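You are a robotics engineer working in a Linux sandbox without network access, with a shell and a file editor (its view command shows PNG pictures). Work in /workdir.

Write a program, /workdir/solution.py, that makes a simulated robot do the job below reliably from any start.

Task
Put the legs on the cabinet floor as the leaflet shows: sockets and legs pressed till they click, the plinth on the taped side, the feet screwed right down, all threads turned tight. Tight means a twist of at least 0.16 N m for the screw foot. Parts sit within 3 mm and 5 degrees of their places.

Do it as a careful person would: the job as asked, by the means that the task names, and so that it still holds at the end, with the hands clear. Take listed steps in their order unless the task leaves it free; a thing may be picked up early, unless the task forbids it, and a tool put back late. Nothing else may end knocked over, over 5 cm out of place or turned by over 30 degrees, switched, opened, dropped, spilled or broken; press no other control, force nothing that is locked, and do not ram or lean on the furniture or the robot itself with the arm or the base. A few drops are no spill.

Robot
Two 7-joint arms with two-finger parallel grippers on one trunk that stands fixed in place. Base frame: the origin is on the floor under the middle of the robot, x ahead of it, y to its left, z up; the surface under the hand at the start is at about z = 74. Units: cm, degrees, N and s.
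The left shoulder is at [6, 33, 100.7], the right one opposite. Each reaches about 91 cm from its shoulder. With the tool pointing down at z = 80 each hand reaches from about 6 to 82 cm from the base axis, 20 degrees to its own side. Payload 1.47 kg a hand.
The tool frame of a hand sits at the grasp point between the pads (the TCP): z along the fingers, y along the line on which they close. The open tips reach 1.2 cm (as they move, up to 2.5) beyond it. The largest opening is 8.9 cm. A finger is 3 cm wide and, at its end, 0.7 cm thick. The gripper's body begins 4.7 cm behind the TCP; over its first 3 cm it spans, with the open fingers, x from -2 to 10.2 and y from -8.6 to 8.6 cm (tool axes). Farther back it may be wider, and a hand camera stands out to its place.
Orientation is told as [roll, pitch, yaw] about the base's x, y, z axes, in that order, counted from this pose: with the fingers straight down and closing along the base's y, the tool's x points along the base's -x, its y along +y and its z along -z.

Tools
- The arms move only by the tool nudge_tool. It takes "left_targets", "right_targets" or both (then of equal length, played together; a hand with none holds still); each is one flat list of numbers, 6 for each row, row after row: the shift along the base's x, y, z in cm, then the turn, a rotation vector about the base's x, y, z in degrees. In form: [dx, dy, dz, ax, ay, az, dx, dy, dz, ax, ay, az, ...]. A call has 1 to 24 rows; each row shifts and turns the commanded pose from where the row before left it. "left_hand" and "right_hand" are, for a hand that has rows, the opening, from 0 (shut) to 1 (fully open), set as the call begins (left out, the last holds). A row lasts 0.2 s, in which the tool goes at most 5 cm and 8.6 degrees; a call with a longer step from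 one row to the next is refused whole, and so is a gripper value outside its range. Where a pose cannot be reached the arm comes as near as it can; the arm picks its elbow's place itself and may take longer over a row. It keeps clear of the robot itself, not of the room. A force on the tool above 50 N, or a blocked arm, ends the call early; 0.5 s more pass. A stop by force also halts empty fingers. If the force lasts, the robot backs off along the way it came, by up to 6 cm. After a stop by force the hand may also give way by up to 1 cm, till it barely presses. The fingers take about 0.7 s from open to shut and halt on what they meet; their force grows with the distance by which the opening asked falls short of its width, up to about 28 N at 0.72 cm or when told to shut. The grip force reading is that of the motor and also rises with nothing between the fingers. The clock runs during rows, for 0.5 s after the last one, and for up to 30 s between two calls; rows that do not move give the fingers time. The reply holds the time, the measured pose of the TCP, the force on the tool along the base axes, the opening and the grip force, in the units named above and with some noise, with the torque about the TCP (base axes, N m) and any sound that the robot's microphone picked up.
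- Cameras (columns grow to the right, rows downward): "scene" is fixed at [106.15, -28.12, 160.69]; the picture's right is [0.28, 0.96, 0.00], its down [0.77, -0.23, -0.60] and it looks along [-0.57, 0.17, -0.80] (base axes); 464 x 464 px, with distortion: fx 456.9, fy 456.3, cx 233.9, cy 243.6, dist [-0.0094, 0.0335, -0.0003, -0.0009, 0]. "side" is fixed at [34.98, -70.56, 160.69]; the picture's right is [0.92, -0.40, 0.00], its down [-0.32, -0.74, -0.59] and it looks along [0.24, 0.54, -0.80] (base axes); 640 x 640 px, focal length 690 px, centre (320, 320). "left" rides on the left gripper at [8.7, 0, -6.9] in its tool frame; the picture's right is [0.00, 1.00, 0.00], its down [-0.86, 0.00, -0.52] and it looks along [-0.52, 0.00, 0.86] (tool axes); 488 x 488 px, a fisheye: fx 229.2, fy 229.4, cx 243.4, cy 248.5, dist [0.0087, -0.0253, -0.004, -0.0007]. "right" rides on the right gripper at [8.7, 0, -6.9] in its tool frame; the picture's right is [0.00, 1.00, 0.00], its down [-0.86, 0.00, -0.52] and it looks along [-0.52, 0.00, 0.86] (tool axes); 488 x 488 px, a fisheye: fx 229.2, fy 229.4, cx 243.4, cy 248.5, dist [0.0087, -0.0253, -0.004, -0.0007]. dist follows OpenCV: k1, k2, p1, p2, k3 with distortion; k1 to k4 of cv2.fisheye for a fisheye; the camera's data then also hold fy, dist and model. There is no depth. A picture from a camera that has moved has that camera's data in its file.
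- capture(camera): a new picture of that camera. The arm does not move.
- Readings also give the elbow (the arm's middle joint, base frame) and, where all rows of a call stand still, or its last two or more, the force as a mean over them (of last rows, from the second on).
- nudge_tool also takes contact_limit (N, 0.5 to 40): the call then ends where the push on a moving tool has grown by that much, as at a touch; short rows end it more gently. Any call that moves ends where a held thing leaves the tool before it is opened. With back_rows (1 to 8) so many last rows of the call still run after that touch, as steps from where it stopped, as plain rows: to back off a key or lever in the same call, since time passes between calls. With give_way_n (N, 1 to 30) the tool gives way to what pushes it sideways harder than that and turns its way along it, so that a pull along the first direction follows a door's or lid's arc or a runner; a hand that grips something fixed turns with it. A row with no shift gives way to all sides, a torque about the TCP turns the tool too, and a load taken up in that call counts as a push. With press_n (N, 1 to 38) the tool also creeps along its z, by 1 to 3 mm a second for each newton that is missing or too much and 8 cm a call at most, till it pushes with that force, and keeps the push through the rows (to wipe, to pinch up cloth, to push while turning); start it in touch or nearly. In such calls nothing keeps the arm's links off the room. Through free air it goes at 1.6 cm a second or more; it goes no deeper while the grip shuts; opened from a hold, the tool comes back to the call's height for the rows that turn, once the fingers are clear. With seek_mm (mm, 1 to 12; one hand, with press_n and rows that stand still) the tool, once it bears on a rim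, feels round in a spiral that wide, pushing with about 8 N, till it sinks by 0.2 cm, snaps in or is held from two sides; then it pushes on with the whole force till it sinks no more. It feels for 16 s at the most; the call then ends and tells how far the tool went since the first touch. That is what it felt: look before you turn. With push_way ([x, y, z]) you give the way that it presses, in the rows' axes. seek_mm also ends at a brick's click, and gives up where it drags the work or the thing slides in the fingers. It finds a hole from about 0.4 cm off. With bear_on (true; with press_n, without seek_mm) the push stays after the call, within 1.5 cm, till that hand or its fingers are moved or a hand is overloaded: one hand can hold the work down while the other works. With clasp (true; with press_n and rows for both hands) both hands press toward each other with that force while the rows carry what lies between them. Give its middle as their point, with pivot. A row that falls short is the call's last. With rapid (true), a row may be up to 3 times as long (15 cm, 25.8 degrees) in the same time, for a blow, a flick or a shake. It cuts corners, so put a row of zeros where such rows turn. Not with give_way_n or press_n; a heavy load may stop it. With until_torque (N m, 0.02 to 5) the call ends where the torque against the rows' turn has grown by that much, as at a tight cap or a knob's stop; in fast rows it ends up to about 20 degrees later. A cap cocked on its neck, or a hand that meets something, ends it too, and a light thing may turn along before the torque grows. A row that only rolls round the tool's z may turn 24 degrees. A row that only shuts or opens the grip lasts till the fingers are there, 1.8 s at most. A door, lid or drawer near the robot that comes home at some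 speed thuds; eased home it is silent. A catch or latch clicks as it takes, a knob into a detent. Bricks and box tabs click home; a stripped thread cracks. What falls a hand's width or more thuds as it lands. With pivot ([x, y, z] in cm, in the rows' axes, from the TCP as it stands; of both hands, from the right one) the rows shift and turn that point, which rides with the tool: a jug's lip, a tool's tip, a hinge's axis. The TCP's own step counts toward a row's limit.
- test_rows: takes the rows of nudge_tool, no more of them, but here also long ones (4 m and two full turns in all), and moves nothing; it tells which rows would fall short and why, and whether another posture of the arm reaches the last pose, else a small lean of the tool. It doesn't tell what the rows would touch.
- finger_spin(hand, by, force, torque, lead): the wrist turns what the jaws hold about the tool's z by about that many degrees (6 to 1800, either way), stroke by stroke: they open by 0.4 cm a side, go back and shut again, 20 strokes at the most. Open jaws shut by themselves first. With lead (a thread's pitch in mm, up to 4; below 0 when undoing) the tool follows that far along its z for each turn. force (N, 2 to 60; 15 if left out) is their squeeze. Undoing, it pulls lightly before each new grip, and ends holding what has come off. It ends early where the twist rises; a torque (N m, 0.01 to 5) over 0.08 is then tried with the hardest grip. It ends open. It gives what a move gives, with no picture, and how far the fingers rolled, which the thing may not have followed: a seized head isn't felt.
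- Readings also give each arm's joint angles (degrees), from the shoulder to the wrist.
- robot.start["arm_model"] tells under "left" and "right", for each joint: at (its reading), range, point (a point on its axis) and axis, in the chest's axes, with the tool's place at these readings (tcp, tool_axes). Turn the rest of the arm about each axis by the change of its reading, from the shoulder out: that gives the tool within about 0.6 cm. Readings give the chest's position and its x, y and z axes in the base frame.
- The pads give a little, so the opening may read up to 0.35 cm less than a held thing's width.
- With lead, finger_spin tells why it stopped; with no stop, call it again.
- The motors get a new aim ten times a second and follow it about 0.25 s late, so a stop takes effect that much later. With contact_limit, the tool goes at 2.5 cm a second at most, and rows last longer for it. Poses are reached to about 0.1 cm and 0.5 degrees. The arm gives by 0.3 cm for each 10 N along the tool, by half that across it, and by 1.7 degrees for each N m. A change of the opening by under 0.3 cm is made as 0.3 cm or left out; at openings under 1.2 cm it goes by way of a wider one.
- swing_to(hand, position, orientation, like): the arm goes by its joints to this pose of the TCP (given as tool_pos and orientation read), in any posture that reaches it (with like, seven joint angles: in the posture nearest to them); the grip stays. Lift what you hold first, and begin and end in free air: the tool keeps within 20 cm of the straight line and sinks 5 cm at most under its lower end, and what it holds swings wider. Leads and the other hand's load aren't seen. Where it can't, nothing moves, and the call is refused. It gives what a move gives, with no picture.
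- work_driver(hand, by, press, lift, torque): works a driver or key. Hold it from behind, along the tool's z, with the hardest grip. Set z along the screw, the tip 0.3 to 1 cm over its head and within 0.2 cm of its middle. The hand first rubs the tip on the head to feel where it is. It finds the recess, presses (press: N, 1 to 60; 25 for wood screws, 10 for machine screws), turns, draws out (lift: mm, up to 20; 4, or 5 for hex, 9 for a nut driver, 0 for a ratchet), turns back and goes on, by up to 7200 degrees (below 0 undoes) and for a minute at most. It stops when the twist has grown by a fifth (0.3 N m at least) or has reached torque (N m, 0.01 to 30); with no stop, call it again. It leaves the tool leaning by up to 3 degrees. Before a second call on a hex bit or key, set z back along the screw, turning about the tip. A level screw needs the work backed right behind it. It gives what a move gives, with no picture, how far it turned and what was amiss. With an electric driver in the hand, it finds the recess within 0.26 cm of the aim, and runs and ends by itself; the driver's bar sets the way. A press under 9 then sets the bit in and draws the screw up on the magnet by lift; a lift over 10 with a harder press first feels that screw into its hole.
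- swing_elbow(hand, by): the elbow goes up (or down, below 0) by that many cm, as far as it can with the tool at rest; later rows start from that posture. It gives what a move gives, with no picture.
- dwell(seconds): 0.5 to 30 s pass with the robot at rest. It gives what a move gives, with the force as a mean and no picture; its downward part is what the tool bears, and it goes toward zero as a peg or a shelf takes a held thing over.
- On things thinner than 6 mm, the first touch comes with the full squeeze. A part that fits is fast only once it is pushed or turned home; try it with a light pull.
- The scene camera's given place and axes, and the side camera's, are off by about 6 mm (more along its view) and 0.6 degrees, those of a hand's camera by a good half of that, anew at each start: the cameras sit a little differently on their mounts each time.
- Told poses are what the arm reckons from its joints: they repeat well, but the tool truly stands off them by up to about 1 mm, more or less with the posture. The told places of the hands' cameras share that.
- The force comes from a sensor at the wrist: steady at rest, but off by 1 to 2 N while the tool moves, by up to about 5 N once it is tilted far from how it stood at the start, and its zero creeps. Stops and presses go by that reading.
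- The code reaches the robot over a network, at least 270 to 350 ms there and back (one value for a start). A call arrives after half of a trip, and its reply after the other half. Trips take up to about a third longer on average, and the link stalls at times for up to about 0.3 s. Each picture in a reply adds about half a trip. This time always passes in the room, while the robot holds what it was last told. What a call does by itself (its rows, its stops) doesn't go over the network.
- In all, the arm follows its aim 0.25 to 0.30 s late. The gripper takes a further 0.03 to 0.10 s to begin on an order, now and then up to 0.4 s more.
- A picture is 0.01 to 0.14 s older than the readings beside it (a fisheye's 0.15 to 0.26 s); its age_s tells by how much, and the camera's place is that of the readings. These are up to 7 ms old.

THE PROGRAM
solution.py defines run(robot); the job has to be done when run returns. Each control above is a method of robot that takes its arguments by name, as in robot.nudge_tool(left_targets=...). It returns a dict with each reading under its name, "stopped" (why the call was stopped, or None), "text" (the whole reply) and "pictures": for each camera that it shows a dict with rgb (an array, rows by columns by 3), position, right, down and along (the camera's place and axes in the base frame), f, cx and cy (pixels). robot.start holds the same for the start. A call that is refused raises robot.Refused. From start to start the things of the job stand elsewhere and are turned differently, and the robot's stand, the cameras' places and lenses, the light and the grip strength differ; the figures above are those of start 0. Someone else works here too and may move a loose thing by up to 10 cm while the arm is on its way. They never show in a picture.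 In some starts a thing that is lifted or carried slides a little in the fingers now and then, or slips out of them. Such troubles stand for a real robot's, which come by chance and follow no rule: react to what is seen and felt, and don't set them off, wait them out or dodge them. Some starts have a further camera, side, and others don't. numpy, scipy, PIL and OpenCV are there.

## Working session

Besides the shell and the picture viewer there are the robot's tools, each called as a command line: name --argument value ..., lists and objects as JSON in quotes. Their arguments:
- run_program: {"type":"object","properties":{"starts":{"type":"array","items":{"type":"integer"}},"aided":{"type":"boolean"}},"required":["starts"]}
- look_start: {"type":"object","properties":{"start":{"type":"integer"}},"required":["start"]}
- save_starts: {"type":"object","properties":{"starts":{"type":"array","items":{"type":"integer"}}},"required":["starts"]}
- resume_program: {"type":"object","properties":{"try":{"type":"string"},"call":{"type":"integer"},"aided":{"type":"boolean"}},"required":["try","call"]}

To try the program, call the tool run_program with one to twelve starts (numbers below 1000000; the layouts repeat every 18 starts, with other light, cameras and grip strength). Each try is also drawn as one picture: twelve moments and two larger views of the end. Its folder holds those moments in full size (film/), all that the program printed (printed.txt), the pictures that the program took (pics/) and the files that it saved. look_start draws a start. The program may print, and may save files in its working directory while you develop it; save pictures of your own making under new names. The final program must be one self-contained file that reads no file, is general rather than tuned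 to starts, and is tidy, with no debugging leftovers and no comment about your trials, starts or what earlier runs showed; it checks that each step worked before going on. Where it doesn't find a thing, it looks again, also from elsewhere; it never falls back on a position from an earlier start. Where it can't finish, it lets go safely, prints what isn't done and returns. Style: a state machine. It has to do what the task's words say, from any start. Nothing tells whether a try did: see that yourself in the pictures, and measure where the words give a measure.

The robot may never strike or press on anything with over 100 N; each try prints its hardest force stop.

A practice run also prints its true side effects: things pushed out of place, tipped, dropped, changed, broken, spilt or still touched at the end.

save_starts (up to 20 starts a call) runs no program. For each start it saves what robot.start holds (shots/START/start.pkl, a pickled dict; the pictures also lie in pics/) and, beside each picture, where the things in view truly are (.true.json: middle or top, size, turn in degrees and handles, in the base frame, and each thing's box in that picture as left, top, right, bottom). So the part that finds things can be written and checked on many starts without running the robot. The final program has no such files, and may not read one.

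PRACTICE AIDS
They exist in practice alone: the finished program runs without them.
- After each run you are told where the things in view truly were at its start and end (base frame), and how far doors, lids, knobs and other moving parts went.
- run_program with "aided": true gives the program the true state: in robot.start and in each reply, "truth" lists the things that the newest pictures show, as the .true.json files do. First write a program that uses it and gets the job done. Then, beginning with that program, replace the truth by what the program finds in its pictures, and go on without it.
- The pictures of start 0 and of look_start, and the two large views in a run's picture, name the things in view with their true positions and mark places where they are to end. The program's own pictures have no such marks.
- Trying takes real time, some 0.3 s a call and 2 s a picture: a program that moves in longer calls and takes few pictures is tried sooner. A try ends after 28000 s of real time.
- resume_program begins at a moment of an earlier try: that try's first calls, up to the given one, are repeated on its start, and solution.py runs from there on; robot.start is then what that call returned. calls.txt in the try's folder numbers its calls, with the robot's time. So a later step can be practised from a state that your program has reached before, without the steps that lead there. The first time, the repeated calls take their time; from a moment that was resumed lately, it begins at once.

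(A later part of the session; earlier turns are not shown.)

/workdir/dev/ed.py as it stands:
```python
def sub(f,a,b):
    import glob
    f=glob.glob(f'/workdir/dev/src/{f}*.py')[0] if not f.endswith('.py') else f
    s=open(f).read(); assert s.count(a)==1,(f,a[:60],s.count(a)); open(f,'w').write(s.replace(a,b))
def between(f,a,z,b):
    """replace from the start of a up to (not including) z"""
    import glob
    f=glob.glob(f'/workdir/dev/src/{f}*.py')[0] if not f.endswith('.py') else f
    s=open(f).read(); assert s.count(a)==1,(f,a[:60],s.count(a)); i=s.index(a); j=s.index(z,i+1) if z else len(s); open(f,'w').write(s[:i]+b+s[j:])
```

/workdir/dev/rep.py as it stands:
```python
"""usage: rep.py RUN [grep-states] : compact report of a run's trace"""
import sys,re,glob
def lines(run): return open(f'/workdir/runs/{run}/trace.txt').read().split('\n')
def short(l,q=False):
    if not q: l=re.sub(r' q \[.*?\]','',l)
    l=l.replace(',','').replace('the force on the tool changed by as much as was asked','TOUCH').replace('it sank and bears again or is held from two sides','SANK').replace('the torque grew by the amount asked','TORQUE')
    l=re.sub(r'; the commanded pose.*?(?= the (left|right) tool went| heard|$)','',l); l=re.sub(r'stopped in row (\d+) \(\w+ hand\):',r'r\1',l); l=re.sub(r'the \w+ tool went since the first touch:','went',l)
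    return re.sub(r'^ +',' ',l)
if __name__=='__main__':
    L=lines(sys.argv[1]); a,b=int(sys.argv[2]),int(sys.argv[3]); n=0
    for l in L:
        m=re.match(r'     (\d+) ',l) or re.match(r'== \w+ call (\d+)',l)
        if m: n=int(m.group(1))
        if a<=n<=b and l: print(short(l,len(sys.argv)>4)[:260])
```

run_program --starts '[0,1,2,4,5,8,9,11,13,14,16,17]' --aided true

```text
start 0: the program ran to its end; ended at 2985 s after 2094 calls; force stops 0; side effects: none; picture: runs/011_start0/film.png
truly, at the start (base frame, cm): cabinet floor panel middle [55.1, -15.5, 74.9], turned 86.0 degrees; plinth board middle [56.5, -46.1, 79.8], turned 0.0 degrees; leg socket middle [45.4, 19.3, 77.2], turned -90.0 degrees; cabinet leg middle [45.4, 8.5, 79.3], turned -90.0 degrees; screw foot middle [45.4, -36.3, 76.3], turned -90.0 degrees; leg socket middle [52.8, 19.3, 77.2], turned -90.0 degrees; cabinet leg middle [52.8, 8.5, 79.3], turned -90.0 degrees; screw foot middle [52.8, -36.3, 76.3], turned -90.0 degrees; leg socket middle [60.2, 19.3, 77.2], turned -90.0 degrees; cabinet leg middle [60.2, 8.5, 79.3], turned -90.0 degrees; screw foot middle [60.2, -36.3, 76.3], turned -90.0 degrees; leg socket middle [67.6, 19.3, 77.2], turned -90.0 degrees; cabinet leg middle [75.1, 14.7, 75.4], turned -6.0 degrees; screw foot middle [67.6, -36.3, 76.3], turned -90.0 degrees; leg board middle [56.5, 14.5, 75.2], turned -90.0 degrees; foot board middle [56.5, -42.5, 76.1], turned -90.0 degrees
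truly, at the end (base frame, cm): cabinet floor panel middle [57.7, -14.0, 74.9], turned 68.0 degrees; plinth board middle [66.2, -17.4, 79.2], turned 68.0 degrees; leg socket middle [46.2, -19.6, 76.6], turned -112.0 degrees; cabinet leg middle [61.2, -25.5, 80.2], turned -141.0 degrees; screw foot middle [45.4, -36.3, 76.3], turned -90.0 degrees; leg socket middle [61.1, -25.6, 76.7], turned -112.0 degrees; cabinet leg middle [68.2, -8.1, 80.1], turned -122.0 degrees; screw foot middle [52.8, -36.3, 76.3], turned -90.0 degrees; leg socket middle [53.3, -2.1, 76.7], turned -112.0 degrees; cabinet leg middle [53.3, -2.2, 80.2], turned -133.0 degrees; screw foot middle [60.2, -36.4, 76.3], turned -90.0 degrees; leg socket middle [68.2, -8.1, 76.7], turned -112.0 degrees; cabinet leg middle [46.2, -19.6, 80.1], turned -18.0 degrees; screw foot middle [61.2, -25.4, 84.0], turned -62.0 degrees; foot board middle [56.5, -42.6, 76.1], turned -90.0 degrees; leg board middle [56.5, 14.5, 75.2], turned -90.0 degrees
322 Setback: the plinth missed its place
462 Setback: a foot does not get tight
536 Setback: the panel is not where it was
610 Setback: the panel is not where it was
684 Setback: the panel is not where it was
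758 Setback: the panel is not where it was
832 Setback: the panel is not where it was
906 Setback: the panel is not where it was
980 Setback: the panel is not where it was
1054 Setback: the panel is not where it was
1128 Setback: the panel is not where it was
1202 Setback: the panel is not where it was
1276 Setback: the panel is not where it was
1350 Setback: the panel is not where it was
1424 Setback: the panel is not where it was
1498 Setback: the panel is not where it was
1572 Setback: the panel is not where it was
1646 Setback: the panel is not where it was
1720 Setback: the panel is not where it was
1794 Setback: the panel is not where it was
1868 Setback: the panel is not where it was
1942 Setback: the panel is not where it was
2016 Setback: the panel is not where it was
2090 Setback: the panel is not where it was
Not done: 3 x foot to fit, 4 x foot to tighten

start 1: the program ran to its end; ended at 1455 s after 830 calls; force stops 1, the hardest at 50 N; side effects: none; picture: runs/011_start1/film.png
truly, at the start (base frame, cm): cabinet floor panel middle [64.4, -1.8, 74.9], turned -93.0 degrees; plinth board middle [68.9, -35.4, 79.8], turned -1.0 degrees; leg socket middle [56.9, 32.4, 77.2], turned -95.0 degrees; cabinet leg middle [56.0, 21.6, 79.3], turned -95.0 degrees; screw foot middle [58.0, -25.4, 76.3], turned -91.0 degrees; leg socket middle [64.3, 31.8, 77.2], turned -95.0 degrees; cabinet leg middle [63.4, 21.0, 79.3], turned -95.0 degrees; screw foot middle [65.4, -25.6, 76.3], turned -91.0 degrees; leg socket middle [71.6, 31.1, 77.2], turned -95.0 degrees; cabinet leg middle [70.7, 20.4, 79.3], turned -95.0 degrees; screw foot middle [72.8, -25.7, 76.3], turned -91.0 degrees; leg socket middle [79.0, 30.5, 77.2], turned -95.0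 degrees; cabinet leg middle [85.0, 22.0, 75.4], turned 5.0 degrees; screw foot middle [80.2, -25.9, 76.3], turned -91.0 degrees; foot board middle [68.9, -31.9, 76.1], turned -91.0 degrees
truly, at the end (base frame, cm): cabinet floor panel middle [65.2, -2.6, 74.9], turned -94.0 degrees; plinth board middle [68.9, -35.4, 79.8], turned -1.0 degrees; leg socket middle [73.0, -12.7, 76.6], turned -94.0 degrees; cabinet leg middle [56.0, 21.6, 79.3], turned -95.0 degrees; screw foot middle [58.0, -25.4, 76.3], turned -91.0 degrees; leg socket middle [57.0, -11.6, 76.6], turned -94.0 degrees; cabinet leg middle [63.4, 21.0, 79.3], turned -95.0 degrees; screw foot middle [65.4, -25.6, 76.3], turned -91.0 degrees; leg socket middle [55.9, 14.5, 76.5], turned 171.0 degrees; cabinet leg middle [70.7, 20.4, 79.3], turned -95.0 degrees; screw foot middle [72.8, -25.7, 76.3], turned -91.0 degrees; leg socket middle [76.8, 13.2, 76.0], turned 99.0 degrees; cabinet leg middle [85.0, 22.0, 75.4], turned 5.0 degrees; screw foot middle [80.2, -25.9, 76.3], turned -91.0 degrees; foot board middle [68.9, -31.9, 76.1], turned -91.0 degrees; leg board middle [67.5, 26.7, 75.2], turned -95.0 degrees
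111 Setback: the socket missed its place
117 Setback: the socket missed its place
123 Setback: the socket missed its place
251 Setback: the socket missed its place
257 Setback: the socket missed its place
263 Setback: the socket missed its place
366 Setback: the socket slipped out
488 Setback: the socket missed its place
494 Setback: the socket missed its place
500 Setback: the socket missed its place
603 Setback: the socket slipped out
678 Setback: no socket can be taken
752 Setback: no socket can be taken
826 Setback: no socket can be taken
Not done: 2 x socket to fit, 4 x leg to fit, 1 x plinth to fit, 4 x foot to fit, 4 x foot to tighten

start 2: the program ran to its end; ended at 2977 s after 2012 calls; force stops 0; side effects: none; picture: runs/011_start2/film.png
truly, at the start (base frame, cm): cabinet floor panel middle [62.5, -19.0, 74.9], turned -90.0 degrees; plinth board middle [62.6, -51.5, 79.8], turned 11.0 degrees; leg socket middle [50.4, 14.3, 77.2], turned -90.0 degrees; cabinet leg middle [50.4, 3.5, 79.3], turned -90.0 degrees; screw foot middle [49.9, -43.9, 76.3], turned -79.0 degrees; leg socket middle [57.8, 14.3, 77.2], turned -90.0 degrees; cabinet leg middle [57.8, 3.5, 79.3], turned -90.0 degrees; screw foot middle [57.2, -42.6, 76.3], turned -79.0 degrees; leg socket middle [65.2, 14.3, 77.2], turned -90.0 degrees; cabinet leg middle [65.2, 3.5, 79.3], turned -90.0 degrees; screw foot middle [64.4, -41.2, 76.3], turned -79.0 degrees; leg socket middle [72.6, 14.3, 77.2], turned -90.0 degrees; cabinet leg middle [80.7, -1.2, 75.4], turned -15.0 degrees; screw foot middle [71.7, -39.9, 76.3], turned -79.0 degrees; leg board middle [61.5, 9.5, 75.2], turned -90.0 degrees; foot board middle [61.9, -48.0, 76.1], turned -79.0 degrees
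truly, at the end (base frame, cm): cabinet floor panel middle [61.1, -17.5, 74.9], turned -102.0 degrees; plinth board middle [52.1, -15.7, 79.2], turned -101.0 degrees; leg socket middle [51.8, -25.2, 76.6], turned -102.0 degrees; cabinet leg middle [67.5, -28.5, 80.1], turned -142.0 degrees; screw foot middle [49.9, -43.9, 76.3], turned -79.0 degrees; leg socket middle [71.4, -9.9, 76.7], turned -102.0 degrees; cabinet leg middle [51.8, -25.2, 80.1], turned -132.0 degrees; screw foot middle [71.4, -9.8, 84.0], turned -63.0 degrees; leg socket middle [67.5, -28.5, 76.6], turned -102.0 degrees; cabinet leg middle [55.8, -6.7, 80.1], turned -113.0 degrees; screw foot middle [64.4, -41.2, 76.3], turned -79.0 degrees; leg socket middle [55.8, -6.7, 76.7], turned -102.0 degrees; cabinet leg middle [71.4, -9.9, 80.2], turned 133.0 degrees; screw foot middle [71.8, -40.0, 76.3], turned -84.0 degrees; foot board middle [61.9, -48.0, 76.1], turned -79.0 degrees
179 Setback: the socket missed its place
185 Setback: the socket missed its place
191 Setback: the socket missed its place
286 Setback: the fingers did not take the socket
512 Setback: the leg missed its place
669 Setback: the panel is not where it was
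750 Setback: the panel is not where it was
824 Setback: the panel is not where it was
898 Setback: the panel is not where it was
972 Setback: the panel is not where it was
1046 Setback: the panel is not where it was
1120 Setback: the panel is not where it was
1194 Setback: the panel is not where it was
1268 Setback: the panel is not where it was
1342 Setback: the panel is not where it was
1416 Setback: the panel is not where it was
1490 Setback: the panel is not where it was
1564 Setback: the panel is not where it was
1638 Setback: the panel is not where it was
1712 Setback: the panel is not where it was
1786 Setback: the panel is not where it was
1860 Setback: the panel is not where it was
1934 Setback: the panel is not where it was
2008 Setback: the panel is not where it was
Not done: 3 x foot to fit, 3 x foot to tighten

start 4: the program ran to its end; ended at 3232 s after 2221 calls; force stops 0; side effects: none; picture: runs/011_start4/film.png
truly, at the start (base frame, cm): cabinet floor panel middle [70.1, -13.0, 74.9], turned -88.0 degrees; plinth board middle [66.6, -45.0, 79.8], turned -3.0 degrees; leg socket middle [55.4, 19.3, 77.2], turned -90.0 degrees; cabinet leg middle [55.4, 8.5, 79.3], turned -90.0 degrees; screw foot middle [56.0, -34.8, 76.3], turned -93.0 degrees; leg socket middle [62.8, 19.3, 77.2], turned -90.0 degrees; cabinet leg middle [62.8, 8.5, 79.3], turned -90.0 degrees; screw foot middle [63.4, -35.1, 76.3], turned -93.0 degrees; leg socket middle [70.2, 19.3, 77.2], turned -90.0 degrees; cabinet leg middle [70.2, 8.5, 79.3], turned -90.0 degrees; screw foot middle [70.8, -35.5, 76.3], turned -93.0 degrees; leg socket middle [77.6, 19.3, 77.2], turned -90.0 degrees; cabinet leg middle [87.8, 9.4, 75.4], turned 63.0 degrees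; screw foot middle [78.2, -35.8, 76.3], turned -93.0 degrees; foot board middle [66.8, -41.5, 76.1], turned -93.0 degrees; leg board middle [66.5, 14.5, 75.2], turned -90.0 degrees
truly, at the end (base frame, cm): cabinet floor panel middle [67.1, -12.2, 74.9], turned -101.0 degrees; plinth board middle [58.2, -10.5, 79.2], turned -101.0 degrees; leg socket middle [57.9, -20.0, 76.6], turned -101.0 degrees; cabinet leg middle [57.9, -20.0, 80.1], turned -131.0 degrees; screw foot middle [77.3, -4.8, 84.2], turned -81.0 degrees; leg socket middle [73.6, -23.2, 76.7], turned -101.0 degrees; cabinet leg middle [73.6, -23.2, 80.1], turned -132.0 degrees; screw foot middle [63.4, -35.1, 76.3], turned -93.0 degrees; leg socket middle [61.7, -1.5, 76.6], turned -101.0 degrees; cabinet leg middle [61.7, -1.5, 80.1], turned -121.0 degrees; screw foot middle [70.8, -35.5, 76.3], turned -93.0 degrees; leg socket middle [77.4, -4.6, 76.9], turned -101.0 degrees; cabinet leg middle [77.3, -4.7, 80.4], turned -137.0 degrees; screw foot middle [78.2, -35.9, 76.3], turned -93.0 degrees; foot board middle [66.8, -41.5, 76.1], turned -93.0 degrees
508 Setback: the panel is not where it was
589 Setback: the panel is not where it was
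663 Setback: the panel is not where it was
737 Setback: the panel is not where it was
811 Setback: the panel is not where it was
885 Setback: the panel is not where it was
959 Setback: the panel is not where it was
1033 Setback: the panel is not where it was
1107 Setback: the panel is not where it was
1181 Setback: the panel is not where it was
1255 Setback: the panel is not where it was
1329 Setback: the panel is not where it was
1403 Setback: the panel is not where it was
1477 Setback: the panel is not where it was
1551 Setback: the panel is not where it was
1625 Setback: the panel is not where it was
1699 Setback: the panel is not where it was
1773 Setback: the panel is not where it was
1847 Setback: the panel is not where it was
1921 Setback: the panel is not where it was
1995 Setback: the panel is not where it was
2069 Setback: the panel is not where it was
2143 Setback: the panel is not where it was
2217 Setback: the panel is not where it was
Not done: 3 x foot to fit, 3 x foot to tighten

start 5: the program ran to its end; ended at 2120 s after 1252 calls; force stops 1, the hardest at 50 N; side effects: none; picture: runs/011_start5/film.png
truly, at the start (base frame, cm): cabinet floor panel middle [59.7, -13.5, 74.9], turned 6.0 degrees; plinth board middle [62.4, -46.0, 79.8], turned 4.0 degrees; leg socket middle [51.5, 18.9, 77.2], turned -90.0 degrees; cabinet leg middle [51.4, 8.1, 79.3], turned -90.0 degrees; screw foot middle [50.7, -37.0, 76.3], turned -86.0 degrees; leg socket middle [58.9, 18.9, 77.2], turned -90.0 degrees; cabinet leg middle [58.8, 8.1, 79.3], turned -90.0 degrees; screw foot middle [58.1, -36.5, 76.3], turned -86.0 degrees; leg socket middle [66.3, 18.9, 77.2], turned -90.0 degrees; cabinet leg middle [66.2, 8.1, 79.3], turned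 -90.0 degrees; screw foot middle [65.5, -36.0, 76.3], turned -86.0 degrees; leg socket middle [73.7, 18.9, 77.2], turned -90.0 degrees; cabinet leg middle [82.3, 14.7, 75.4], turned -18.0 degrees; screw foot middle [72.9, -35.6, 76.3], turned -86.0 degrees; leg board middle [62.6, 14.1, 75.2], turned -90.0 degrees; foot board middle [62.2, -42.5, 76.1], turned -86.0 degrees
truly, at the end (base frame, cm): cabinet floor panel middle [61.2, -14.8, 74.9], turned 11.0 degrees; plinth board middle [63.3, -22.6, 80.7], turned 10.0 degrees; leg socket middle [72.1, -20.4, 77.1], turned 11.0 degrees; cabinet leg middle [74.4, -27.1, 77.2], turned 2.0 degrees; screw foot middle [50.7, -37.0, 76.3], turned -86.0 degrees; leg socket middle [50.4, -8.2, 76.6], turned -169.0 degrees; cabinet leg middle [69.0, -4.7, 80.1], turned -93.0 degrees; screw foot middle [58.1, -36.5, 76.3], turned -86.0 degrees; leg socket middle [69.0, -4.7, 76.6], turned -169.0 degrees; cabinet leg middle [50.4, -8.2, 80.1], turned -111.0 degrees; screw foot middle [65.5, -36.0, 76.3], turned -86.0 degrees; leg socket middle [53.8, -22.8, 77.8], turned -157.0 degrees; cabinet leg middle [53.6, -22.4, 81.2], turned 94.0 degrees; screw foot middle [72.9, -35.6, 76.3], turned -86.0 degrees; foot board middle [62.2, -42.5, 76.1], turned -86.0 degrees
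282 Setback: the leg missed its place
288 Setback: the leg missed its place
294 Setback: the leg missed its place
298 Setback: the right arm stopped: stopped in row 2 (right hand): the force on the tool passed its limit at 50 N (the readings are from after the stop); the commanded pose is now the measured one
456 Setback: the plinth missed its place
458 Setback: the panel is not where it was
562 Setback: the plinth missed its place
564 Setback: the panel is not where it was
668 Setback: the plinth missed its place
674 Setback: the plinth missed its place
680 Setback: the plinth missed its place
784 Setback: the plinth missed its place
790 Setback: the plinth missed its place
796 Setback: the plinth missed its place
900 Setback: the plinth missed its place
906 Setback: the plinth missed its place
912 Setback: the plinth missed its place
1016 Setback: the plinth missed its place
1022 Setback: the plinth missed its place
1028 Setback: the plinth missed its place
1132 Setback: the plinth missed its place
1138 Setback: the plinth missed its place
1144 Setback: the plinth missed its place
1248 Setback: the plinth missed its place
Not done: 1 x plinth to fit, 4 x foot to fit, 4 x foot to tighten

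start 8: the program ran to its end; ended at 4570 s after 2844 calls; force stops 1, the hardest at 82 N; side effects: none; picture: runs/011_start8/film.png
truly, at the start (base frame, cm): cabinet floor panel middle [49.3, -19.4, 74.9], turned -85.0 degrees; plinth board middle [52.0, -51.8, 79.8], turned 4.0 degrees; leg socket middle [41.5, 15.4, 77.2], turned -88.0 degrees; cabinet leg middle [41.9, 4.6, 79.3], turned -88.0 degrees; screw foot middle [40.3, -42.7, 76.3], turned -86.0 degrees; leg socket middle [48.9, 15.6, 77.2], turned -88.0 degrees; cabinet leg middle [49.3, 4.8, 79.3], turned -88.0 degrees; screw foot middle [47.7, -42.2, 76.3], turned -86.0 degrees; leg socket middle [56.3, 15.9, 77.2], turned -88.0 degrees; cabinet leg middle [56.7, 5.1, 79.3], turned -88.0 degrees; screw foot middle [55.1, -41.8, 76.3], turned -86.0 degrees; leg socket middle [63.7, 16.2, 77.2], turned -88.0 degrees; cabinet leg middle [73.3, 14.9, 75.4], turned 17.0 degrees; screw foot middle [62.5, -41.3, 76.3], turned -86.0 degrees; leg board middle [52.8, 11.0, 75.2], turned -88.0 degrees; foot board middle [51.8, -48.2, 76.1], turned -86.0 degrees
truly, at the end (base frame, cm): cabinet floor panel middle [51.0, -17.5, 74.9], turned -111.0 degrees; plinth board middle [42.4, -14.3, 79.2], turned -111.0 degrees; leg socket middle [55.5, -29.4, 76.7], turned -111.0 degrees; cabinet leg middle [39.5, -47.4, 79.1], turned -156.0 degrees; screw foot middle [37.6, -42.8, 78.9], turned -158.0 degrees; leg socket middle [40.6, -23.6, 76.7], turned -111.0 degrees; cabinet leg middle [40.6, -23.6, 80.1], turned -137.0 degrees; screw foot middle [55.8, -29.5, 84.0], turned -93.0 degrees; leg socket middle [40.8, -50.6, 79.2], turned -156.0 degrees; cabinet leg middle [55.6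, -29.5, 80.2], turned -148.0 degrees; screw foot middle [55.1, -41.8, 76.3], turned -86.0 degrees; leg socket middle [47.5, -6.0, 76.6], turned -111.0 degrees; cabinet leg middle [47.5, -6.0, 80.1], turned 9.0 degrees; screw foot middle [62.5, -41.3, 76.3], turned -86.0 degrees; foot board middle [51.8, -48.2, 76.1], turned -86.0 degrees
161 Setback: the socket missed its place
167 Setback: the socket missed its place
173 Setback: the socket missed its place
445 Setback: the foot missed its place
451 Setback: the foot missed its place
457 Setback: the foot missed its place
461 Setback: the right arm stopped: stopped in row 2 (right hand): the force on the tool passed its limit at 82 N (the readings are from after the stop); the commanded pose is now the measured one
545 Setback: the foot is not where it was
628 Setback: the foot is not where it was
880 Setback: a foot does not get tight
1005 Setback: the panel is not where it was
1089 Setback: the panel is not where it was
1173 Setback: the panel is not where it was
1504 Setback: a foot does not get tight
1834 Setback: a foot does not get tight
2164 Setback: a foot does not get tight
2259 Setback: the foot is not where it was
2342 Setback: the foot is not where it was
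2425 Setback: the foot is not where it was
2508 Setback: the foot is not where it was
2591 Setback: the foot is not where it was
2674 Setback: the foot is not where it was
2757 Setback: the foot is not where it was
2840 Setback: the foot is not where it was
Not done: 3 x foot to fit, 3 x foot to tighten

start 9: the program ran to its end; ended at 951 s after 546 calls; force stops 1, the hardest at 50 N; side effects: none; picture: runs/011_start9/film.png
truly, at the start (base frame, cm): cabinet floor panel middle [64.9, -9.3, 74.9], turned -174.0 degrees; plinth board middle [64.5, -41.2, 79.8], turned 2.0 degrees; leg socket middle [56.7, 25.0, 77.2], turned -93.0 degrees; cabinet leg middle [56.2, 14.2, 79.3], turned -93.0 degrees; screw foot middle [53.0, -31.9, 76.3], turned -88.0 degrees; leg socket middle [64.1, 24.6, 77.2], turned -93.0 degrees; cabinet leg middle [63.6, 13.8, 79.3], turned -93.0 degrees; screw foot middle [60.4, -31.6, 76.3], turned -88.0 degrees; leg socket middle [71.5, 24.2, 77.2], turned -93.0 degrees; cabinet leg middle [71.0, 13.4, 79.3], turned -93.0 degrees; screw foot middle [67.8, -31.3, 76.3], turned -88.0 degrees; leg socket middle [78.9, 23.8, 77.2], turned -93.0 degrees; cabinet leg middle [86.0, 17.5, 75.4], turned 2.0 degrees; screw foot middle [80.9, -30.0, 75.6], turned -158.0 degrees; leg board middle [67.6, 19.6, 75.2], turned -93.0 degrees; foot board middle [64.3, -37.7, 76.1], turned -88.0 degrees
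truly, at the end (base frame, cm): cabinet floor panel middle [66.5, -9.8, 74.9], turned -173.0 degrees; plinth board middle [64.5, -41.2, 79.8], turned 2.0 degrees; leg socket middle [77.1, -17.0, 76.7], turned -173.0 degrees; cabinet leg middle [77.1, -17.0, 80.1], turned -116.0 degrees; screw foot middle [53.0, -31.9, 76.3], turned -88.0 degrees; leg socket middle [75.0, -1.1, 76.7], turned 7.0 degrees; cabinet leg middle [56.2, -3.5, 80.1], turned -107.0 degrees; screw foot middle [60.4, -31.6, 76.3], turned -88.0 degrees; leg socket middle [56.2, -3.5, 76.7], turned -173.0 degrees; cabinet leg middle [58.2, -19.4, 80.1], turned -128.0 degrees; screw foot middle [67.8, -31.3, 76.3], turned -88.0 degrees; leg socket middle [58.2, -19.4, 76.7], turned -173.0 degrees; cabinet leg middle [75.0, -1.1, 80.1], turned 51.0 degrees; screw foot middle [80.9, -30.0, 75.6], turned -158.0 degrees; foot board middle [64.3, -37.7, 76.1], turned -88.0 degrees
200 Setback: the left arm stopped: stopped in row 10 (left hand): the held thing left the tool; the commanded pose is now the measured one
394 Setback: no plinth can be taken
468 Setback: no plinth can be taken
542 Setback: no plinth can be taken
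Not done: 1 x plinth to fit, 4 x foot to fit, 4 x foot to tighten

start 11: the program ran to its end; ended at 3225 s after 2164 calls; force stops 1, the hardest at 58 N; side effects: none; picture: runs/011_start11/film.png
truly, at the start (base frame, cm): cabinet floor panel middle [59.7, -8.3, 74.9], turned -93.0 degrees; plinth board middle [54.6, -39.8, 79.8], turned 2.0 degrees; leg socket middle [47.2, 25.1, 77.2], turned -91.0 degrees; cabinet leg middle [47.0, 14.3, 79.3], turned -91.0 degrees; screw foot middle [43.2, -30.4, 76.3], turned -88.0 degrees; leg socket middle [54.6, 25.0, 77.2], turned -91.0 degrees; cabinet leg middle [54.4, 14.2, 79.3], turned -91.0 degrees; screw foot middle [50.6, -30.1, 76.3], turned -88.0 degrees; leg socket middle [62.0, 24.8, 77.2], turned -91.0 degrees; cabinet leg middle [61.8, 14.0, 79.3], turned -91.0 degrees; screw foot middle [58.0, -29.9, 76.3], turned -88.0 degrees; leg socket middle [69.4, 24.6, 77.2], turned -91.0 degrees; cabinet leg middle [69.2, 13.8, 79.3], turned -91.0 degrees; screw foot middle [74.1, -39.7, 75.6], turned 7.0 degrees; leg board middle [58.2, 20.1, 75.2], turned -91.0 degrees
truly, at the end (base frame, cm): cabinet floor panel middle [56.2, -7.3, 74.9], turned -107.0 degrees; plinth board middle [47.5, -4.7, 79.2], turned -107.0 degrees; leg socket middle [61.4, -18.9, 76.7], turned -107.0 degrees; cabinet leg middle [61.4, -18.9, 80.1], turned -128.0 degrees; screw foot middle [43.2, -30.4, 76.3], turned -88.0 degrees; leg socket middle [51.9, 4.0, 76.7], turned -107.0 degrees; cabinet leg middle [51.9, 4.0, 80.1], turned -119.0 degrees; screw foot middle [50.6, -30.1, 76.3], turned -88.0 degrees; leg socket middle [46.2, -14.2, 76.7], turned -107.0 degrees; cabinet leg middle [67.1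, -0.9, 80.2], turned -108.0 degrees; screw foot middle [58.0, -29.9, 76.3], turned -88.0 degrees; leg socket middle [67.1, -0.8, 76.8], turned -107.0 degrees; cabinet leg middle [46.2, -14.2, 80.1], turned -128.0 degrees; screw foot middle [67.1, -0.9, 84.0], turned 35.0 degrees; foot board middle [54.5, -36.2, 76.1], turned -88.0 degrees; leg board middle [58.2, 20.3, 75.2], turned -92.0 degrees
451 Setback: the panel is not where it was
532 Setback: the panel is not where it was
606 Setback: the panel is not where it was
680 Setback: the panel is not where it was
754 Setback: the panel is not where it was
828 Setback: the panel is not where it was
902 Setback: the panel is not where it was
976 Setback: the panel is not where it was
1050 Setback: the panel is not where it was
1124 Setback: the panel is not where it was
1198 Setback: the panel is not where it was
1272 Setback: the panel is not where it was
1346 Setback: the panel is not where it was
1420 Setback: the panel is not where it was
1494 Setback: the panel is not where it was
1568 Setback: the panel is not where it was
1642 Setback: the panel is not where it was
1716 Setback: the panel is not where it was
1790 Setback: the panel is not where it was
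1864 Setback: the panel is not where it was
1938 Setback: the panel is not where it was
2012 Setback: the panel is not where it was
2086 Setback: the panel is not where it was
2160 Setback: the panel is not where it was
Not done: 3 x foot to fit, 3 x foot to tighten

start 13: the program ran to its end; ended at 688 s after 400 calls; force stops 0; side effects: none; picture: runs/011_start13/film.png
truly, at the start (base frame, cm): cabinet floor panel middle [55.8, -2.2, 74.9], turned -1.0 degrees; plinth board middle [57.8, -34.8, 79.8], turned -3.0 degrees; leg socket middle [45.9, 29.4, 77.2], turned -90.0 degrees; cabinet leg middle [46.0, 18.6, 79.3], turned -90.0 degrees; screw foot middle [47.2, -24.4, 76.3], turned -93.0 degrees; leg socket middle [53.3, 29.5, 77.2], turned -90.0 degrees; cabinet leg middle [53.4, 18.7, 79.3], turned -90.0 degrees; screw foot middle [54.6, -24.8, 76.3], turned -93.0 degrees; leg socket middle [60.7, 29.5, 77.2], turned -90.0 degrees; cabinet leg middle [60.8, 18.7, 79.3], turned -90.0 degrees; screw foot middle [62.0, -25.2, 76.3], turned -93.0 degrees; leg socket middle [68.1, 29.5, 77.2], turned -90.0 degrees; cabinet leg middle [74.9, 17.4, 75.4], turned -14.0 degrees; screw foot middle [69.4, -25.6, 76.3], turned -93.0 degrees; foot board middle [58.0, -31.2, 76.1], turned -93.0 degrees; leg board middle [57.1, 24.7, 75.2], turned -90.0 degrees
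truly, at the end (base frame, cm): cabinet floor panel middle [55.9, -2.4, 74.9], turned 1.0 degrees; plinth board middle [57.8, -34.8, 79.8], turned -3.0 degrees; leg socket middle [46.4, 6.0, 76.6], turned -179.0 degrees; cabinet leg middle [65.4, 6.2, 80.1], turned -89.0 degrees; screw foot middle [47.2, -24.4, 76.3], turned -93.0 degrees; leg socket middle [46.6, -10.1, 76.7], turned -179.0 degrees; cabinet leg middle [46.6, -10.1, 80.2], turned -120.0 degrees; screw foot middle [54.6, -24.8, 76.3], turned -93.0 degrees; leg socket middle [65.4, 6.2, 76.7], turned -179.0 degrees; cabinet leg middle [46.4, 6.0, 80.1], turned -109.0 degrees; screw foot middle [62.0, -25.2, 76.3], turned -93.0 degrees; leg socket middle [65.6, -9.8, 76.7], turned -179.0 degrees; cabinet leg middle [74.9, 17.4, 75.4], turned -14.0 degrees; screw foot middle [69.4, -25.6, 76.3], turned -93.0 degrees; foot board middle [58.0, -31.2, 76.1], turned -93.0 degrees; leg board middle [57.1, 24.7, 75.2], turned -90.0 degrees
248 Setback: no leg can be taken
322 Setback: no leg can be taken
396 Setback: no leg can be taken
Not done: 1 x leg to fit, 1 x plinth to fit, 4 x foot to fit, 4 x foot to tighten

start 14: the program ran to its end; ended at 2089 s after 1293 calls; force stops 1, the hardest at 50 N; side effects: none; picture: runs/011_start14/film.png
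truly, at the start (base frame, cm): cabinet floor panel middle [68.6, -3.9, 74.9], turned -91.0 degrees; plinth board middle [67.0, -36.7, 79.8], turned 9.0 degrees; leg socket middle [55.4, 29.3, 77.2], turned -90.0 degrees; cabinet leg middle [55.4, 18.5, 79.3], turned -90.0 degrees; screw foot middle [54.6, -28.7, 76.3], turned -81.0 degrees; leg socket middle [62.8, 29.3, 77.2], turned -90.0 degrees; cabinet leg middle [62.8, 18.5, 79.3], turned -90.0 degrees; screw foot middle [61.9, -27.6, 76.3], turned -81.0 degrees; leg socket middle [70.2, 29.3, 77.2], turned -90.0 degrees; cabinet leg middle [70.2, 18.5, 79.3], turned -90.0 degrees; screw foot middle [69.2, -26.5, 76.3], turned -81.0 degrees; leg socket middle [77.6, 29.3, 77.2], turned -90.0 degrees; cabinet leg middle [89.1, 19.0, 75.4], turned 76.0 degrees; screw foot middle [76.5, -25.4, 76.3], turned -81.0 degrees; leg board middle [66.5, 24.5, 75.2], turned -90.0 degrees; foot board middle [66.5, -33.2, 76.1], turned -81.0 degrees
truly, at the end (base frame, cm): cabinet floor panel middle [69.5, -4.0, 74.9], turned -93.0 degrees; plinth board middle [67.0, -36.7, 79.8], turned 9.0 degrees; leg socket middle [77.5, -14.0, 76.7], turned -93.0 degrees; cabinet leg middle [55.4, 18.5, 79.3], turned -90.0 degrees; screw foot middle [54.6, -28.7, 76.3], turned -81.0 degrees; leg socket middle [62.6, 5.8, 76.7], turned -93.0 degrees; cabinet leg middle [62.8, 18.5, 79.3], turned -90.0 degrees; screw foot middle [61.9, -27.6, 76.3], turned -81.0 degrees; leg socket middle [61.5, -13.0, 76.7], turned -93.0 degrees; cabinet leg middle [70.2, 18.5, 79.3], turned -90.0 degrees; screw foot middle [69.2, -26.5, 76.3], turned -81.0 degrees; leg socket middle [78.0, 5.7, 77.8], turned 153.0 degrees; cabinet leg middle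 [89.1, 19.0, 75.4], turned 76.0 degrees; screw foot middle [76.5, -25.4, 76.3], turned -81.0 degrees; foot board middle [66.5, -33.2, 76.1], turned -81.0 degrees; leg board middle [66.5, 24.5, 75.2], turned -90.0 degrees
107 Setback: the socket missed its place
113 Setback: the socket missed its place
119 Setback: the socket missed its place
212 Setback: the fingers met something over the socket
311 Setback: the socket missed its place
317 Setback: the socket missed its place
323 Setback: the socket missed its place
454 Setback: the socket missed its place
460 Setback: the socket missed its place
466 Setback: the socket missed its place
570 Setback: the socket slipped out
659 Setback: the fingers did not take the socket
748 Setback: the fingers did not take the socket
837 Setback: the fingers did not take the socket
929 Setback: the left arm stopped: stopped in row 14 (left hand): the held thing left the tool; the commanded pose is now the measured one
1014 Setback: the right arm stopped: stopped in row 5 (right hand): the held thing left the tool; the commanded pose is now the measured one
1141 Setback: no socket can be taken
1215 Setback: no socket can be taken
1289 Setback: no socket can be taken
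Not done: 1 x socket to fit, 4 x leg to fit, 1 x plinth to fit, 4 x foot to fit, 4 x foot to tighten

start 16: the program ran to its end; ended at 3064 s after 2167 calls; force stops 0; side effects: none; picture: runs/011_start16/film.png
truly, at the start (base frame, cm): cabinet floor panel middle [60.0, -18.6, 74.9], turned -88.0 degrees; plinth board middle [62.2, -52.4, 79.8], turned 6.0 degrees; leg socket middle [50.4, 14.3, 77.2], turned -90.0 degrees; cabinet leg middle [50.4, 3.5, 79.3], turned -90.0 degrees; screw foot middle [50.2, -43.8, 76.3], turned -84.0 degrees; leg socket middle [57.8, 14.3, 77.2], turned -90.0 degrees; cabinet leg middle [57.8, 3.5, 79.3], turned -90.0 degrees; screw foot middle [57.6, -43.1, 76.3], turned -84.0 degrees; leg socket middle [65.2, 14.3, 77.2], turned -90.0 degrees; cabinet leg middle [65.2, 3.5, 79.3], turned -90.0 degrees; screw foot middle [64.9, -42.4, 76.3], turned -84.0 degrees; leg socket middle [72.6, 14.3, 77.2], turned -90.0 degrees; cabinet leg middle [80.1, 5.7, 75.4], turned -5.0 degrees; screw foot middle [72.3, -41.6, 76.3], turned -84.0 degrees; leg board middle [61.5, 9.5, 75.2], turned -90.0 degrees
truly, at the end (base frame, cm): cabinet floor panel middle [58.5, -17.7, 74.9], turned -104.0 degrees; plinth board middle [49.6, -15.6, 79.2], turned -103.0 degrees; leg socket middle [49.0, -25.1, 76.6], turned -104.0 degrees; cabinet leg middle [64.5, -28.9, 80.1], turned -138.0 degrees; screw foot middle [50.2, -43.8, 76.3], turned -84.0 degrees; leg socket middle [64.5, -28.9, 76.7], turned -104.0 degrees; cabinet leg middle [69.5, -10.5, 80.3], turned -123.0 degrees; screw foot middle [57.6, -43.1, 76.3], turned -84.0 degrees; leg socket middle [53.5, -6.7, 76.6], turned -104.0 degrees; cabinet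 leg middle [53.5, -6.7, 80.1], turned -114.0 degrees; screw foot middle [69.8, -10.5, 84.1], turned -69.0 degrees; leg socket middle [69.2, -10.5, 76.9], turned -104.0 degrees; cabinet leg middle [49.0, -25.1, 80.1], turned 48.0 degrees; screw foot middle [72.3, -41.6, 76.3], turned -84.0 degrees; foot board middle [61.9, -48.9, 76.1], turned -84.0 degrees
461 Setback: a foot does not get tight
535 Setback: the panel is not where it was
609 Setback: the panel is not where it was
683 Setback: the panel is not where it was
757 Setback: the panel is not where it was
831 Setback: the panel is not where it was
905 Setback: the panel is not where it was
979 Setback: the panel is not where it was
1053 Setback: the panel is not where it was
1127 Setback: the panel is not where it was
1201 Setback: the panel is not where it was
1275 Setback: the panel is not where it was
1349 Setback: the panel is not where it was
1423 Setback: the panel is not where it was
1497 Setback: the panel is not where it was
1571 Setback: the panel is not where it was
1645 Setback: the panel is not where it was
1719 Setback: the panel is not where it was
1793 Setback: the panel is not where it was
1867 Setback: the panel is not where it was
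1941 Setback: the panel is not where it was
2015 Setback: the panel is not where it was
2089 Setback: the panel is not where it was
2163 Setback: the panel is not where it was
Not done: 3 x foot to fit, 4 x foot to tighten

start 17: the program ran to its end; ended at 3175 s after 2209 calls; force stops 0; side effects: none; picture: runs/011_start17/film.png
truly, at the start (base frame, cm): cabinet floor panel middle [56.6, -13.5, 74.9], turned -8.0 degrees; plinth board middle [56.5, -46.1, 79.8], turned 0.0 degrees; leg socket middle [45.4, 19.3, 77.2], turned -90.0 degrees; cabinet leg middle [45.4, 8.5, 79.3], turned -90.0 degrees; screw foot middle [39.4, -36.4, 75.6], turned 23.0 degrees; leg socket middle [52.8, 19.3, 77.2], turned -90.0 degrees; cabinet leg middle [52.8, 8.5, 79.3], turned -90.0 degrees; screw foot middle [52.8, -36.3, 76.3], turned -90.0 degrees; leg socket middle [60.2, 19.3, 77.2], turned -90.0 degrees; cabinet leg middle [60.2, 8.5, 79.3], turned -90.0 degrees; screw foot middle [60.2, -36.3, 76.3], turned -90.0 degrees; leg socket middle [67.6, 19.3, 77.2], turned -90.0 degrees; cabinet leg middle [74.0, 10.3, 75.4], turned 1.0 degrees; screw foot middle [67.6, -36.3, 76.3], turned -90.0 degrees; leg board middle [56.5, 14.5, 75.2], turned -90.0 degrees; foot board middle [56.5, -42.5, 76.1], turned -90.0 degrees
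truly, at the end (base frame, cm): cabinet floor panel middle [54.9, -12.1, 74.9], turned -12.0 degrees; plinth board middle [53.1, -21.1, 79.2], turned -12.0 degrees; leg socket middle [62.7, -21.5, 76.7], turned 168.0 degrees; cabinet leg middle [62.7, -21.5, 80.1], turned -122.0 degrees; screw foot middle [47.5, -1.8, 83.9], turned 49.0 degrees; leg socket middle [66.0, -5.8, 76.7], turned -12.0 degrees; cabinet leg middle [66.0, -5.8, 80.2], turned -112.0 degrees; screw foot middle [52.8, -36.3, 76.3], turned -90.0 degrees; leg socket middle [44.1, -17.4, 76.6], turned 168.0 degrees; cabinet leg middle [47.5, -1.8, 80.1], turned -123.0 degrees; screw foot middle [66.0, -5.7, 84.0], turned -72.0 degrees; leg socket middle [47.5, -1.8, 76.7], turned 168.0 degrees; cabinet leg middle [44.1, -17.4, 80.1], turned -21.0 degrees; screw foot middle [67.6, -36.3, 76.3], turned -90.0 degrees; foot board middle [56.5, -42.5, 76.1], turned -90.0 degrees; leg board middle [56.5, 14.5, 75.2], turned -90.0 degrees
503 Setback: a foot does not get tight
577 Setback: the panel is not where it was
651 Setback: the panel is not where it was
725 Setback: the panel is not where it was
799 Setback: the panel is not where it was
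873 Setback: the panel is not where it was
947 Setback: the panel is not where it was
1021 Setback: the panel is not where it was
1095 Setback: the panel is not where it was
1169 Setback: the panel is not where it was
1243 Setback: the panel is not where it was
1317 Setback: the panel is not where it was
1391 Setback: the panel is not where it was
1465 Setback: the panel is not where it was
1539 Setback: the panel is not where it was
1613 Setback: the panel is not where it was
1687 Setback: the panel is not where it was
1761 Setback: the panel is not where it was
1835 Setback: the panel is not where it was
1909 Setback: the panel is not where it was
1983 Setback: the panel is not where it was
2057 Setback: the panel is not where it was
2131 Setback: the panel is not where it was
2205 Setback: the panel is not where it was
Not done: 2 x foot to fit, 3 x foot to tighten
```

```bash
cd /workdir; ls -l --time-style=full-iso runs/011_*/trace.txt runs/011_*/solution.py | awk '{print $7,$9}' | sort | cut -c1-8,19-; du -sh runs; df -h . | tail -1
```

```text
00:05:57 runs/011_start1/trace.txt
00:16:19 runs/011_start14/trace.txt
00:29:10 runs/011_start5/trace.txt
00:31:23 runs/011_start2/trace.txt
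00:31:29 runs/011_start0/trace.txt
00:32:16 runs/011_start16/trace.txt
00:34:15 runs/011_start17/trace.txt
00:34:34 runs/011_start11/trace.txt
00:35:13 runs/011_start4/trace.txt
01:24:05 runs/011_start8/trace.txt
23:33:47 runs/011_start13/solution.py
23:33:49 runs/011_start2/solution.py
23:33:49 runs/011_start4/solution.py
23:33:49 runs/011_start5/solution.py
23:34:04 runs/011_start17/solution.py
23:34:07 runs/011_start8/solution.py
23:34:07 runs/011_start1/solution.py
23:34:07 runs/011_start14/solution.py
23:34:25 runs/011_start11/solution.py
23:34:27 runs/011_start16/solution.py
23:34:29 runs/011_start0/solution.py
23:34:29 runs/011_start9/solution.py
23:49:04 runs/011_start13/trace.txt
23:57:06 runs/011_start9/trace.txt
3.5G	runs
/dev/vda        252G  5.0G   77G   7% /
```

```bash
cd /workdir; python dev/rep.py 011_start16 415 462 | cut -c1-200
```

```text
 415 786.5 r nudge 6 rapid=True right_h=0.72 [68.32 -8.95 85.87] [0.2 0.0 -18.3] F [-0.7 -0.2 0.2] T [0.03 -0.1 -0.01] w 6.36 
 416 788.5 r nudge 24 until_t=0.15 rapid=False right_h=0.0 [68.34 -9.12 86.01] [-0.3 -0.3 -19.6] F [-0.6 -0.6 0.5] T [-0.03 -0.12 -0.16] w 4.8 r5 TORQUE
 417 790.0 r nudge 3  [68.34 -9.12 86.01] [-0.2 -0.4 -20.7] F [-0.4 -0.5 0.1] T [0.02 -0.12 0.26] w 4.8 
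 418 791.4 r nudge 3  [68.34 -9.11 86.01] [-0.2 -0.5 -22.7] F [-0.4 -0.2 0.2] T [0.04 -0.15 0.26] w 4.8 
 419 792.9 r nudge 3  [68.34 -9.11 86.01] [-0.2 -0.5 -23.9] F [1.2 -0.6 0.3] T [-0.05 -0.24 0.76] w 4.8 
 420 794.3 r nudge 3  [68.33 -9.09 86.02] [-0.4 -0.5 -26.2] F [0.4 -0.4 0.5] T [-0.02 -0.12 0.76] w 4.8 
 421 795.8 r nudge 3  [68.35 -9.08 86.04] [-0.5 -0.1 -27.9] F [0.2 0.0 0.7] T [-0.01 -0.14 0.73] w 4.76 
 422 797.2 r nudge 3  [68.3 -9.1 86.04] [-0.5 -0.4 -30.4] F [0.1 -0.2 0.5] T [-0.01 -0.13 0.61] w 4.72 
 423 798.6 r nudge 3  [68.3 -9.1 86.05] [-0.5 -0.1 -32.1] F [0.6 -0.3 0.4] T [0.04 -0.14 0.7] w 4.72 
 424 800.0 r nudge 3  [68.27 -9.09 86.07] [-0.5 -0.2 -33.8] F [-0.2 0.0 0.6] T [0.02 -0.07 0.83] w 4.72 
 425 801.5 r nudge 3  [68.26 -9.12 86.06] [-0.5 -0.3 -35.8] F [-0.3 -1.0 0.4] T [0.0 -0.12 0.95] w 4.72 
 426 802.9 r nudge 3  [68.23 -9.12 86.06] [-0.4 -0.5 -37.7] F [-0.5 -1.0 0.4] T [-0.04 -0.11 1.02] w 4.76 
 427 804.3 r nudge 3  [68.29 -9.17 86.04] [-0.5 -0.3 -39.7] F [-0.1 -2.1 0.3] T [-0.04 -0.18 1.11] w 4.76 
 428 805.7 r nudge 3  [68.21 -9.1 86.06] [-0.5 -0.4 -41.5] F [-0.1 -0.6 0.4] T [0.0 -0.08 0.97] w 4.76 
 429 807.1 r nudge 3  [68.18 -9.12 86.05] [-0.3 -0.5 -43.9] F [0.2 -0.5 0.4] T [-0.01 -0.12 0.92] w 4.8 
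 430 808.6 r nudge 3  [68.19 -9.11 86.06] [-0.4 -0.2 -45.9] F [-0.4 -1.1 0.4] T [0.04 -0.13 0.84] w 4.8 
 431 810.0 r nudge 3  [68.18 -9.08 86.06] [-0.5 -0.3 -48.1] F [0.2 -0.1 0.6] T [0.06 -0.09 0.81] w 4.8 
 432 811.4 r nudge 3  [68.17 -9.1 86.06] [-0.2 -0.2 -50.0] F [-0.1 -0.2 0.5] T [-0.06 -0.06 0.78] w 4.76 
 433 812.8 r nudge 3  [68.17 -9.05 86.07] [-0.2 -0.3 -52.3] F [0.4 0.8 0.7] T [0.03 -0.09 0.59] w 4.76 
 434 814.3 r nudge 3  [68.19 -9.17 86.04] [-0.1 -0.5 -54.2] F [0.7 -0.3 0.6] T [0.04 -0.15 0.66] w 4.72 
 435 815.9 r nudge 3  [68.18 -9.13 86.05] [-0.2 -0.3 -56.2] F [-0.2 0.5 0.7] T [0.07 -0.09 0.74] w 4.72 
 436 817.3 r nudge 3  [68.17 -9.09 86.05] [-0.2 -0.4 -58.0] F [0.0 -0.3 0.4] T [0.03 -0.13 0.81] w 4.68 
 437 819.6 r nudge 6 rapid=True right_h=0.72 [68.16 -9.04 85.84] [0.0 0.3 -18.6] F [-2.2 -2.2 0.5] T [0.03 -0.05 -0.07] w 6.4 
 438 821.6 r nudge 24 until_t=0.15 rapid=False right_h=0.0 [68.29 -9.19 86.04] [-0.4 -0.1 -20.3] F [-0.4 -0.8 0.0] T [0.0 -0.11 -0.09] w 4.84 r5 TORQUE
 439 823.1 r nudge 3  [68.28 -9.17 86.04] [-0.4 -0.2 -21.3] F [-0.1 -0.5 0.1] T [0.01 -0.09 0.26] w 4.84 
 440 824.5 r nudge 3  [68.29 -9.15 86.04] [-0.4 -0.3 -23.0] F [0.9 -0.6 -0.3] T [-0.01 -0.24 0.56] w 4.84 
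 441 826.0 r nudge 3  [68.32 -9.14 86.04] [-0.5 -0.5 -24.6] F [1.1 -0.5 0.3] T [-0.07 -0.16 0.86] w 4.84 
 442 827.4 r nudge 3  [68.29 -9.12 86.08] [-0.4 -0.5 -26.5] F [0.8 -0.2 0.1] T [-0.02 -0.19 0.8] w 4.84 
 443 828.8 r nudge 3  [68.31 -9.22 86.11] [-0.6 -0.2 -28.6] F [0.3 -2.0 0.8] T [-0.09 -0.21 0.75] w 4.84 
 444 830.3 r nudge 3  [68.18 -9.15 86.13] [-0.4 -0.2 -31.1] F [0.9 -0.6 1.0] T [-0.14 -0.12 0.59] w 4.8 
 445 831.7 r nudge 3  [68.23 -9.17 86.14] [-0.5 -0.2 -32.9] F [0.8 -0.7 3.0] T [-0.19 -0.14 0.7] w 4.76 
 446 833.1 r nudge 3  [68.25 -9.18 86.11] [-0.4 -0.3 -34.7] F [0.6 -1.1 3.1] T [-0.17 -0.17 0.75] w 4.76 
 447 834.6 r nudge 3  [68.15 -9.11 86.13] [-0.4 -0.5 -36.7] F [1.0 -0.9 3.4] T [-0.14 -0.16 0.82] w 4.72 
 448 836.0 r nudge 3  [68.15 -9.11 86.14] [-0.4 -0.2 -38.2] F [0.9 -0.5 3.4] T [-0.19 -0.15 0.87] w 4.76 
 449 837.4 r nudge 3  [68.14 -9.08 86.14] [-0.4 -0.4 -40.3] F [0.5 0.3 3.3] T [-0.06 -0.15 0.81] w 4.76 
 450 838.9 r nudge 3  [68.1 -9.08 86.16] [-0.2 -0.1 -43.3] F [-0.1 0.8 3.3] T [-0.03 -0.11 0.4] w 4.68 
 451 840.3 r nudge 3  [68.07 -9.04 86.18] [-0.3 -0.1 -45.0] F [-0.1 0.5 3.2] T [0.03 -0.05 0.43] w 4.64 
 452 842.2 r nudge 3  [68.05 -9.01 86.19] [-0.1 0.0 -47.1] F [0.1 2.0 2.7] T [0.1 -0.08 0.49] w 4.6 
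 453 843.7 r nudge 3  [68.07 -9.01 86.2] [-0.1 0.1 -48.8] F [-0.3 1.5 2.9] T [0.05 -0.05 0.6] w 4.56 
 454 845.2 r nudge 3  [68.07 -9.02 86.2] [0.1 0.2 -50.7] F [0.2 2.1 2.6] T [0.11 -0.08 0.61] w 4.56 
 455 846.5 r nudge 3  [68.08 -8.98 86.21] [-0.2 0.0 -53.6] F [-0.3 2.8 2.8] T [0.14 -0.14 0.22] w 4.49 
 456 848.0 r nudge 3  [68.05 -8.96 86.22] [0.1 0.1 -55.2] F [-0.9 2.9 4.2] T [0.1 -0.12 0.25] w 4.45 
 457 850.1 r nudge 3  [68.05 -8.92 86.25] [0.1 0.0 -57.6] F [-1.3 2.6 4.1] T [0.19 -0.22 0.25] w 4.32 
 458 851.5 r nudge 3  [68.06 -8.9 86.26] [0.1 -0.1 -59.3] F [0.5 3.3 3.6] T [0.22 -0.24 0.3] w 4.28 
 459 854.2 r nudge 6 rapid=True right_h=0.72 [68.11 -9.02 85.9] [-0.1 0.1 -18.3] F [-3.7 -1.9 1.0] T [0.04 0.0 -0.13] w 6.4 
 460 855.6 r nudge 3 right_h=0.72 [68.12 -9.01 85.9] [-0.1 0.1 -18.4] F [-3.7 -1.8 1.3] T [0.01 -0.03 -0.12] w 6.4 
 461 857.2 r nudge 3  [68.19 -8.97 90.86] [0.1 0.0 -18.5] F [-0.4 -0.4 0.2] T [0.06 -0.06 -0.02] w 6.36 
 SETBACK a foot does not get tight
== survey call 461 clock 857.2
```

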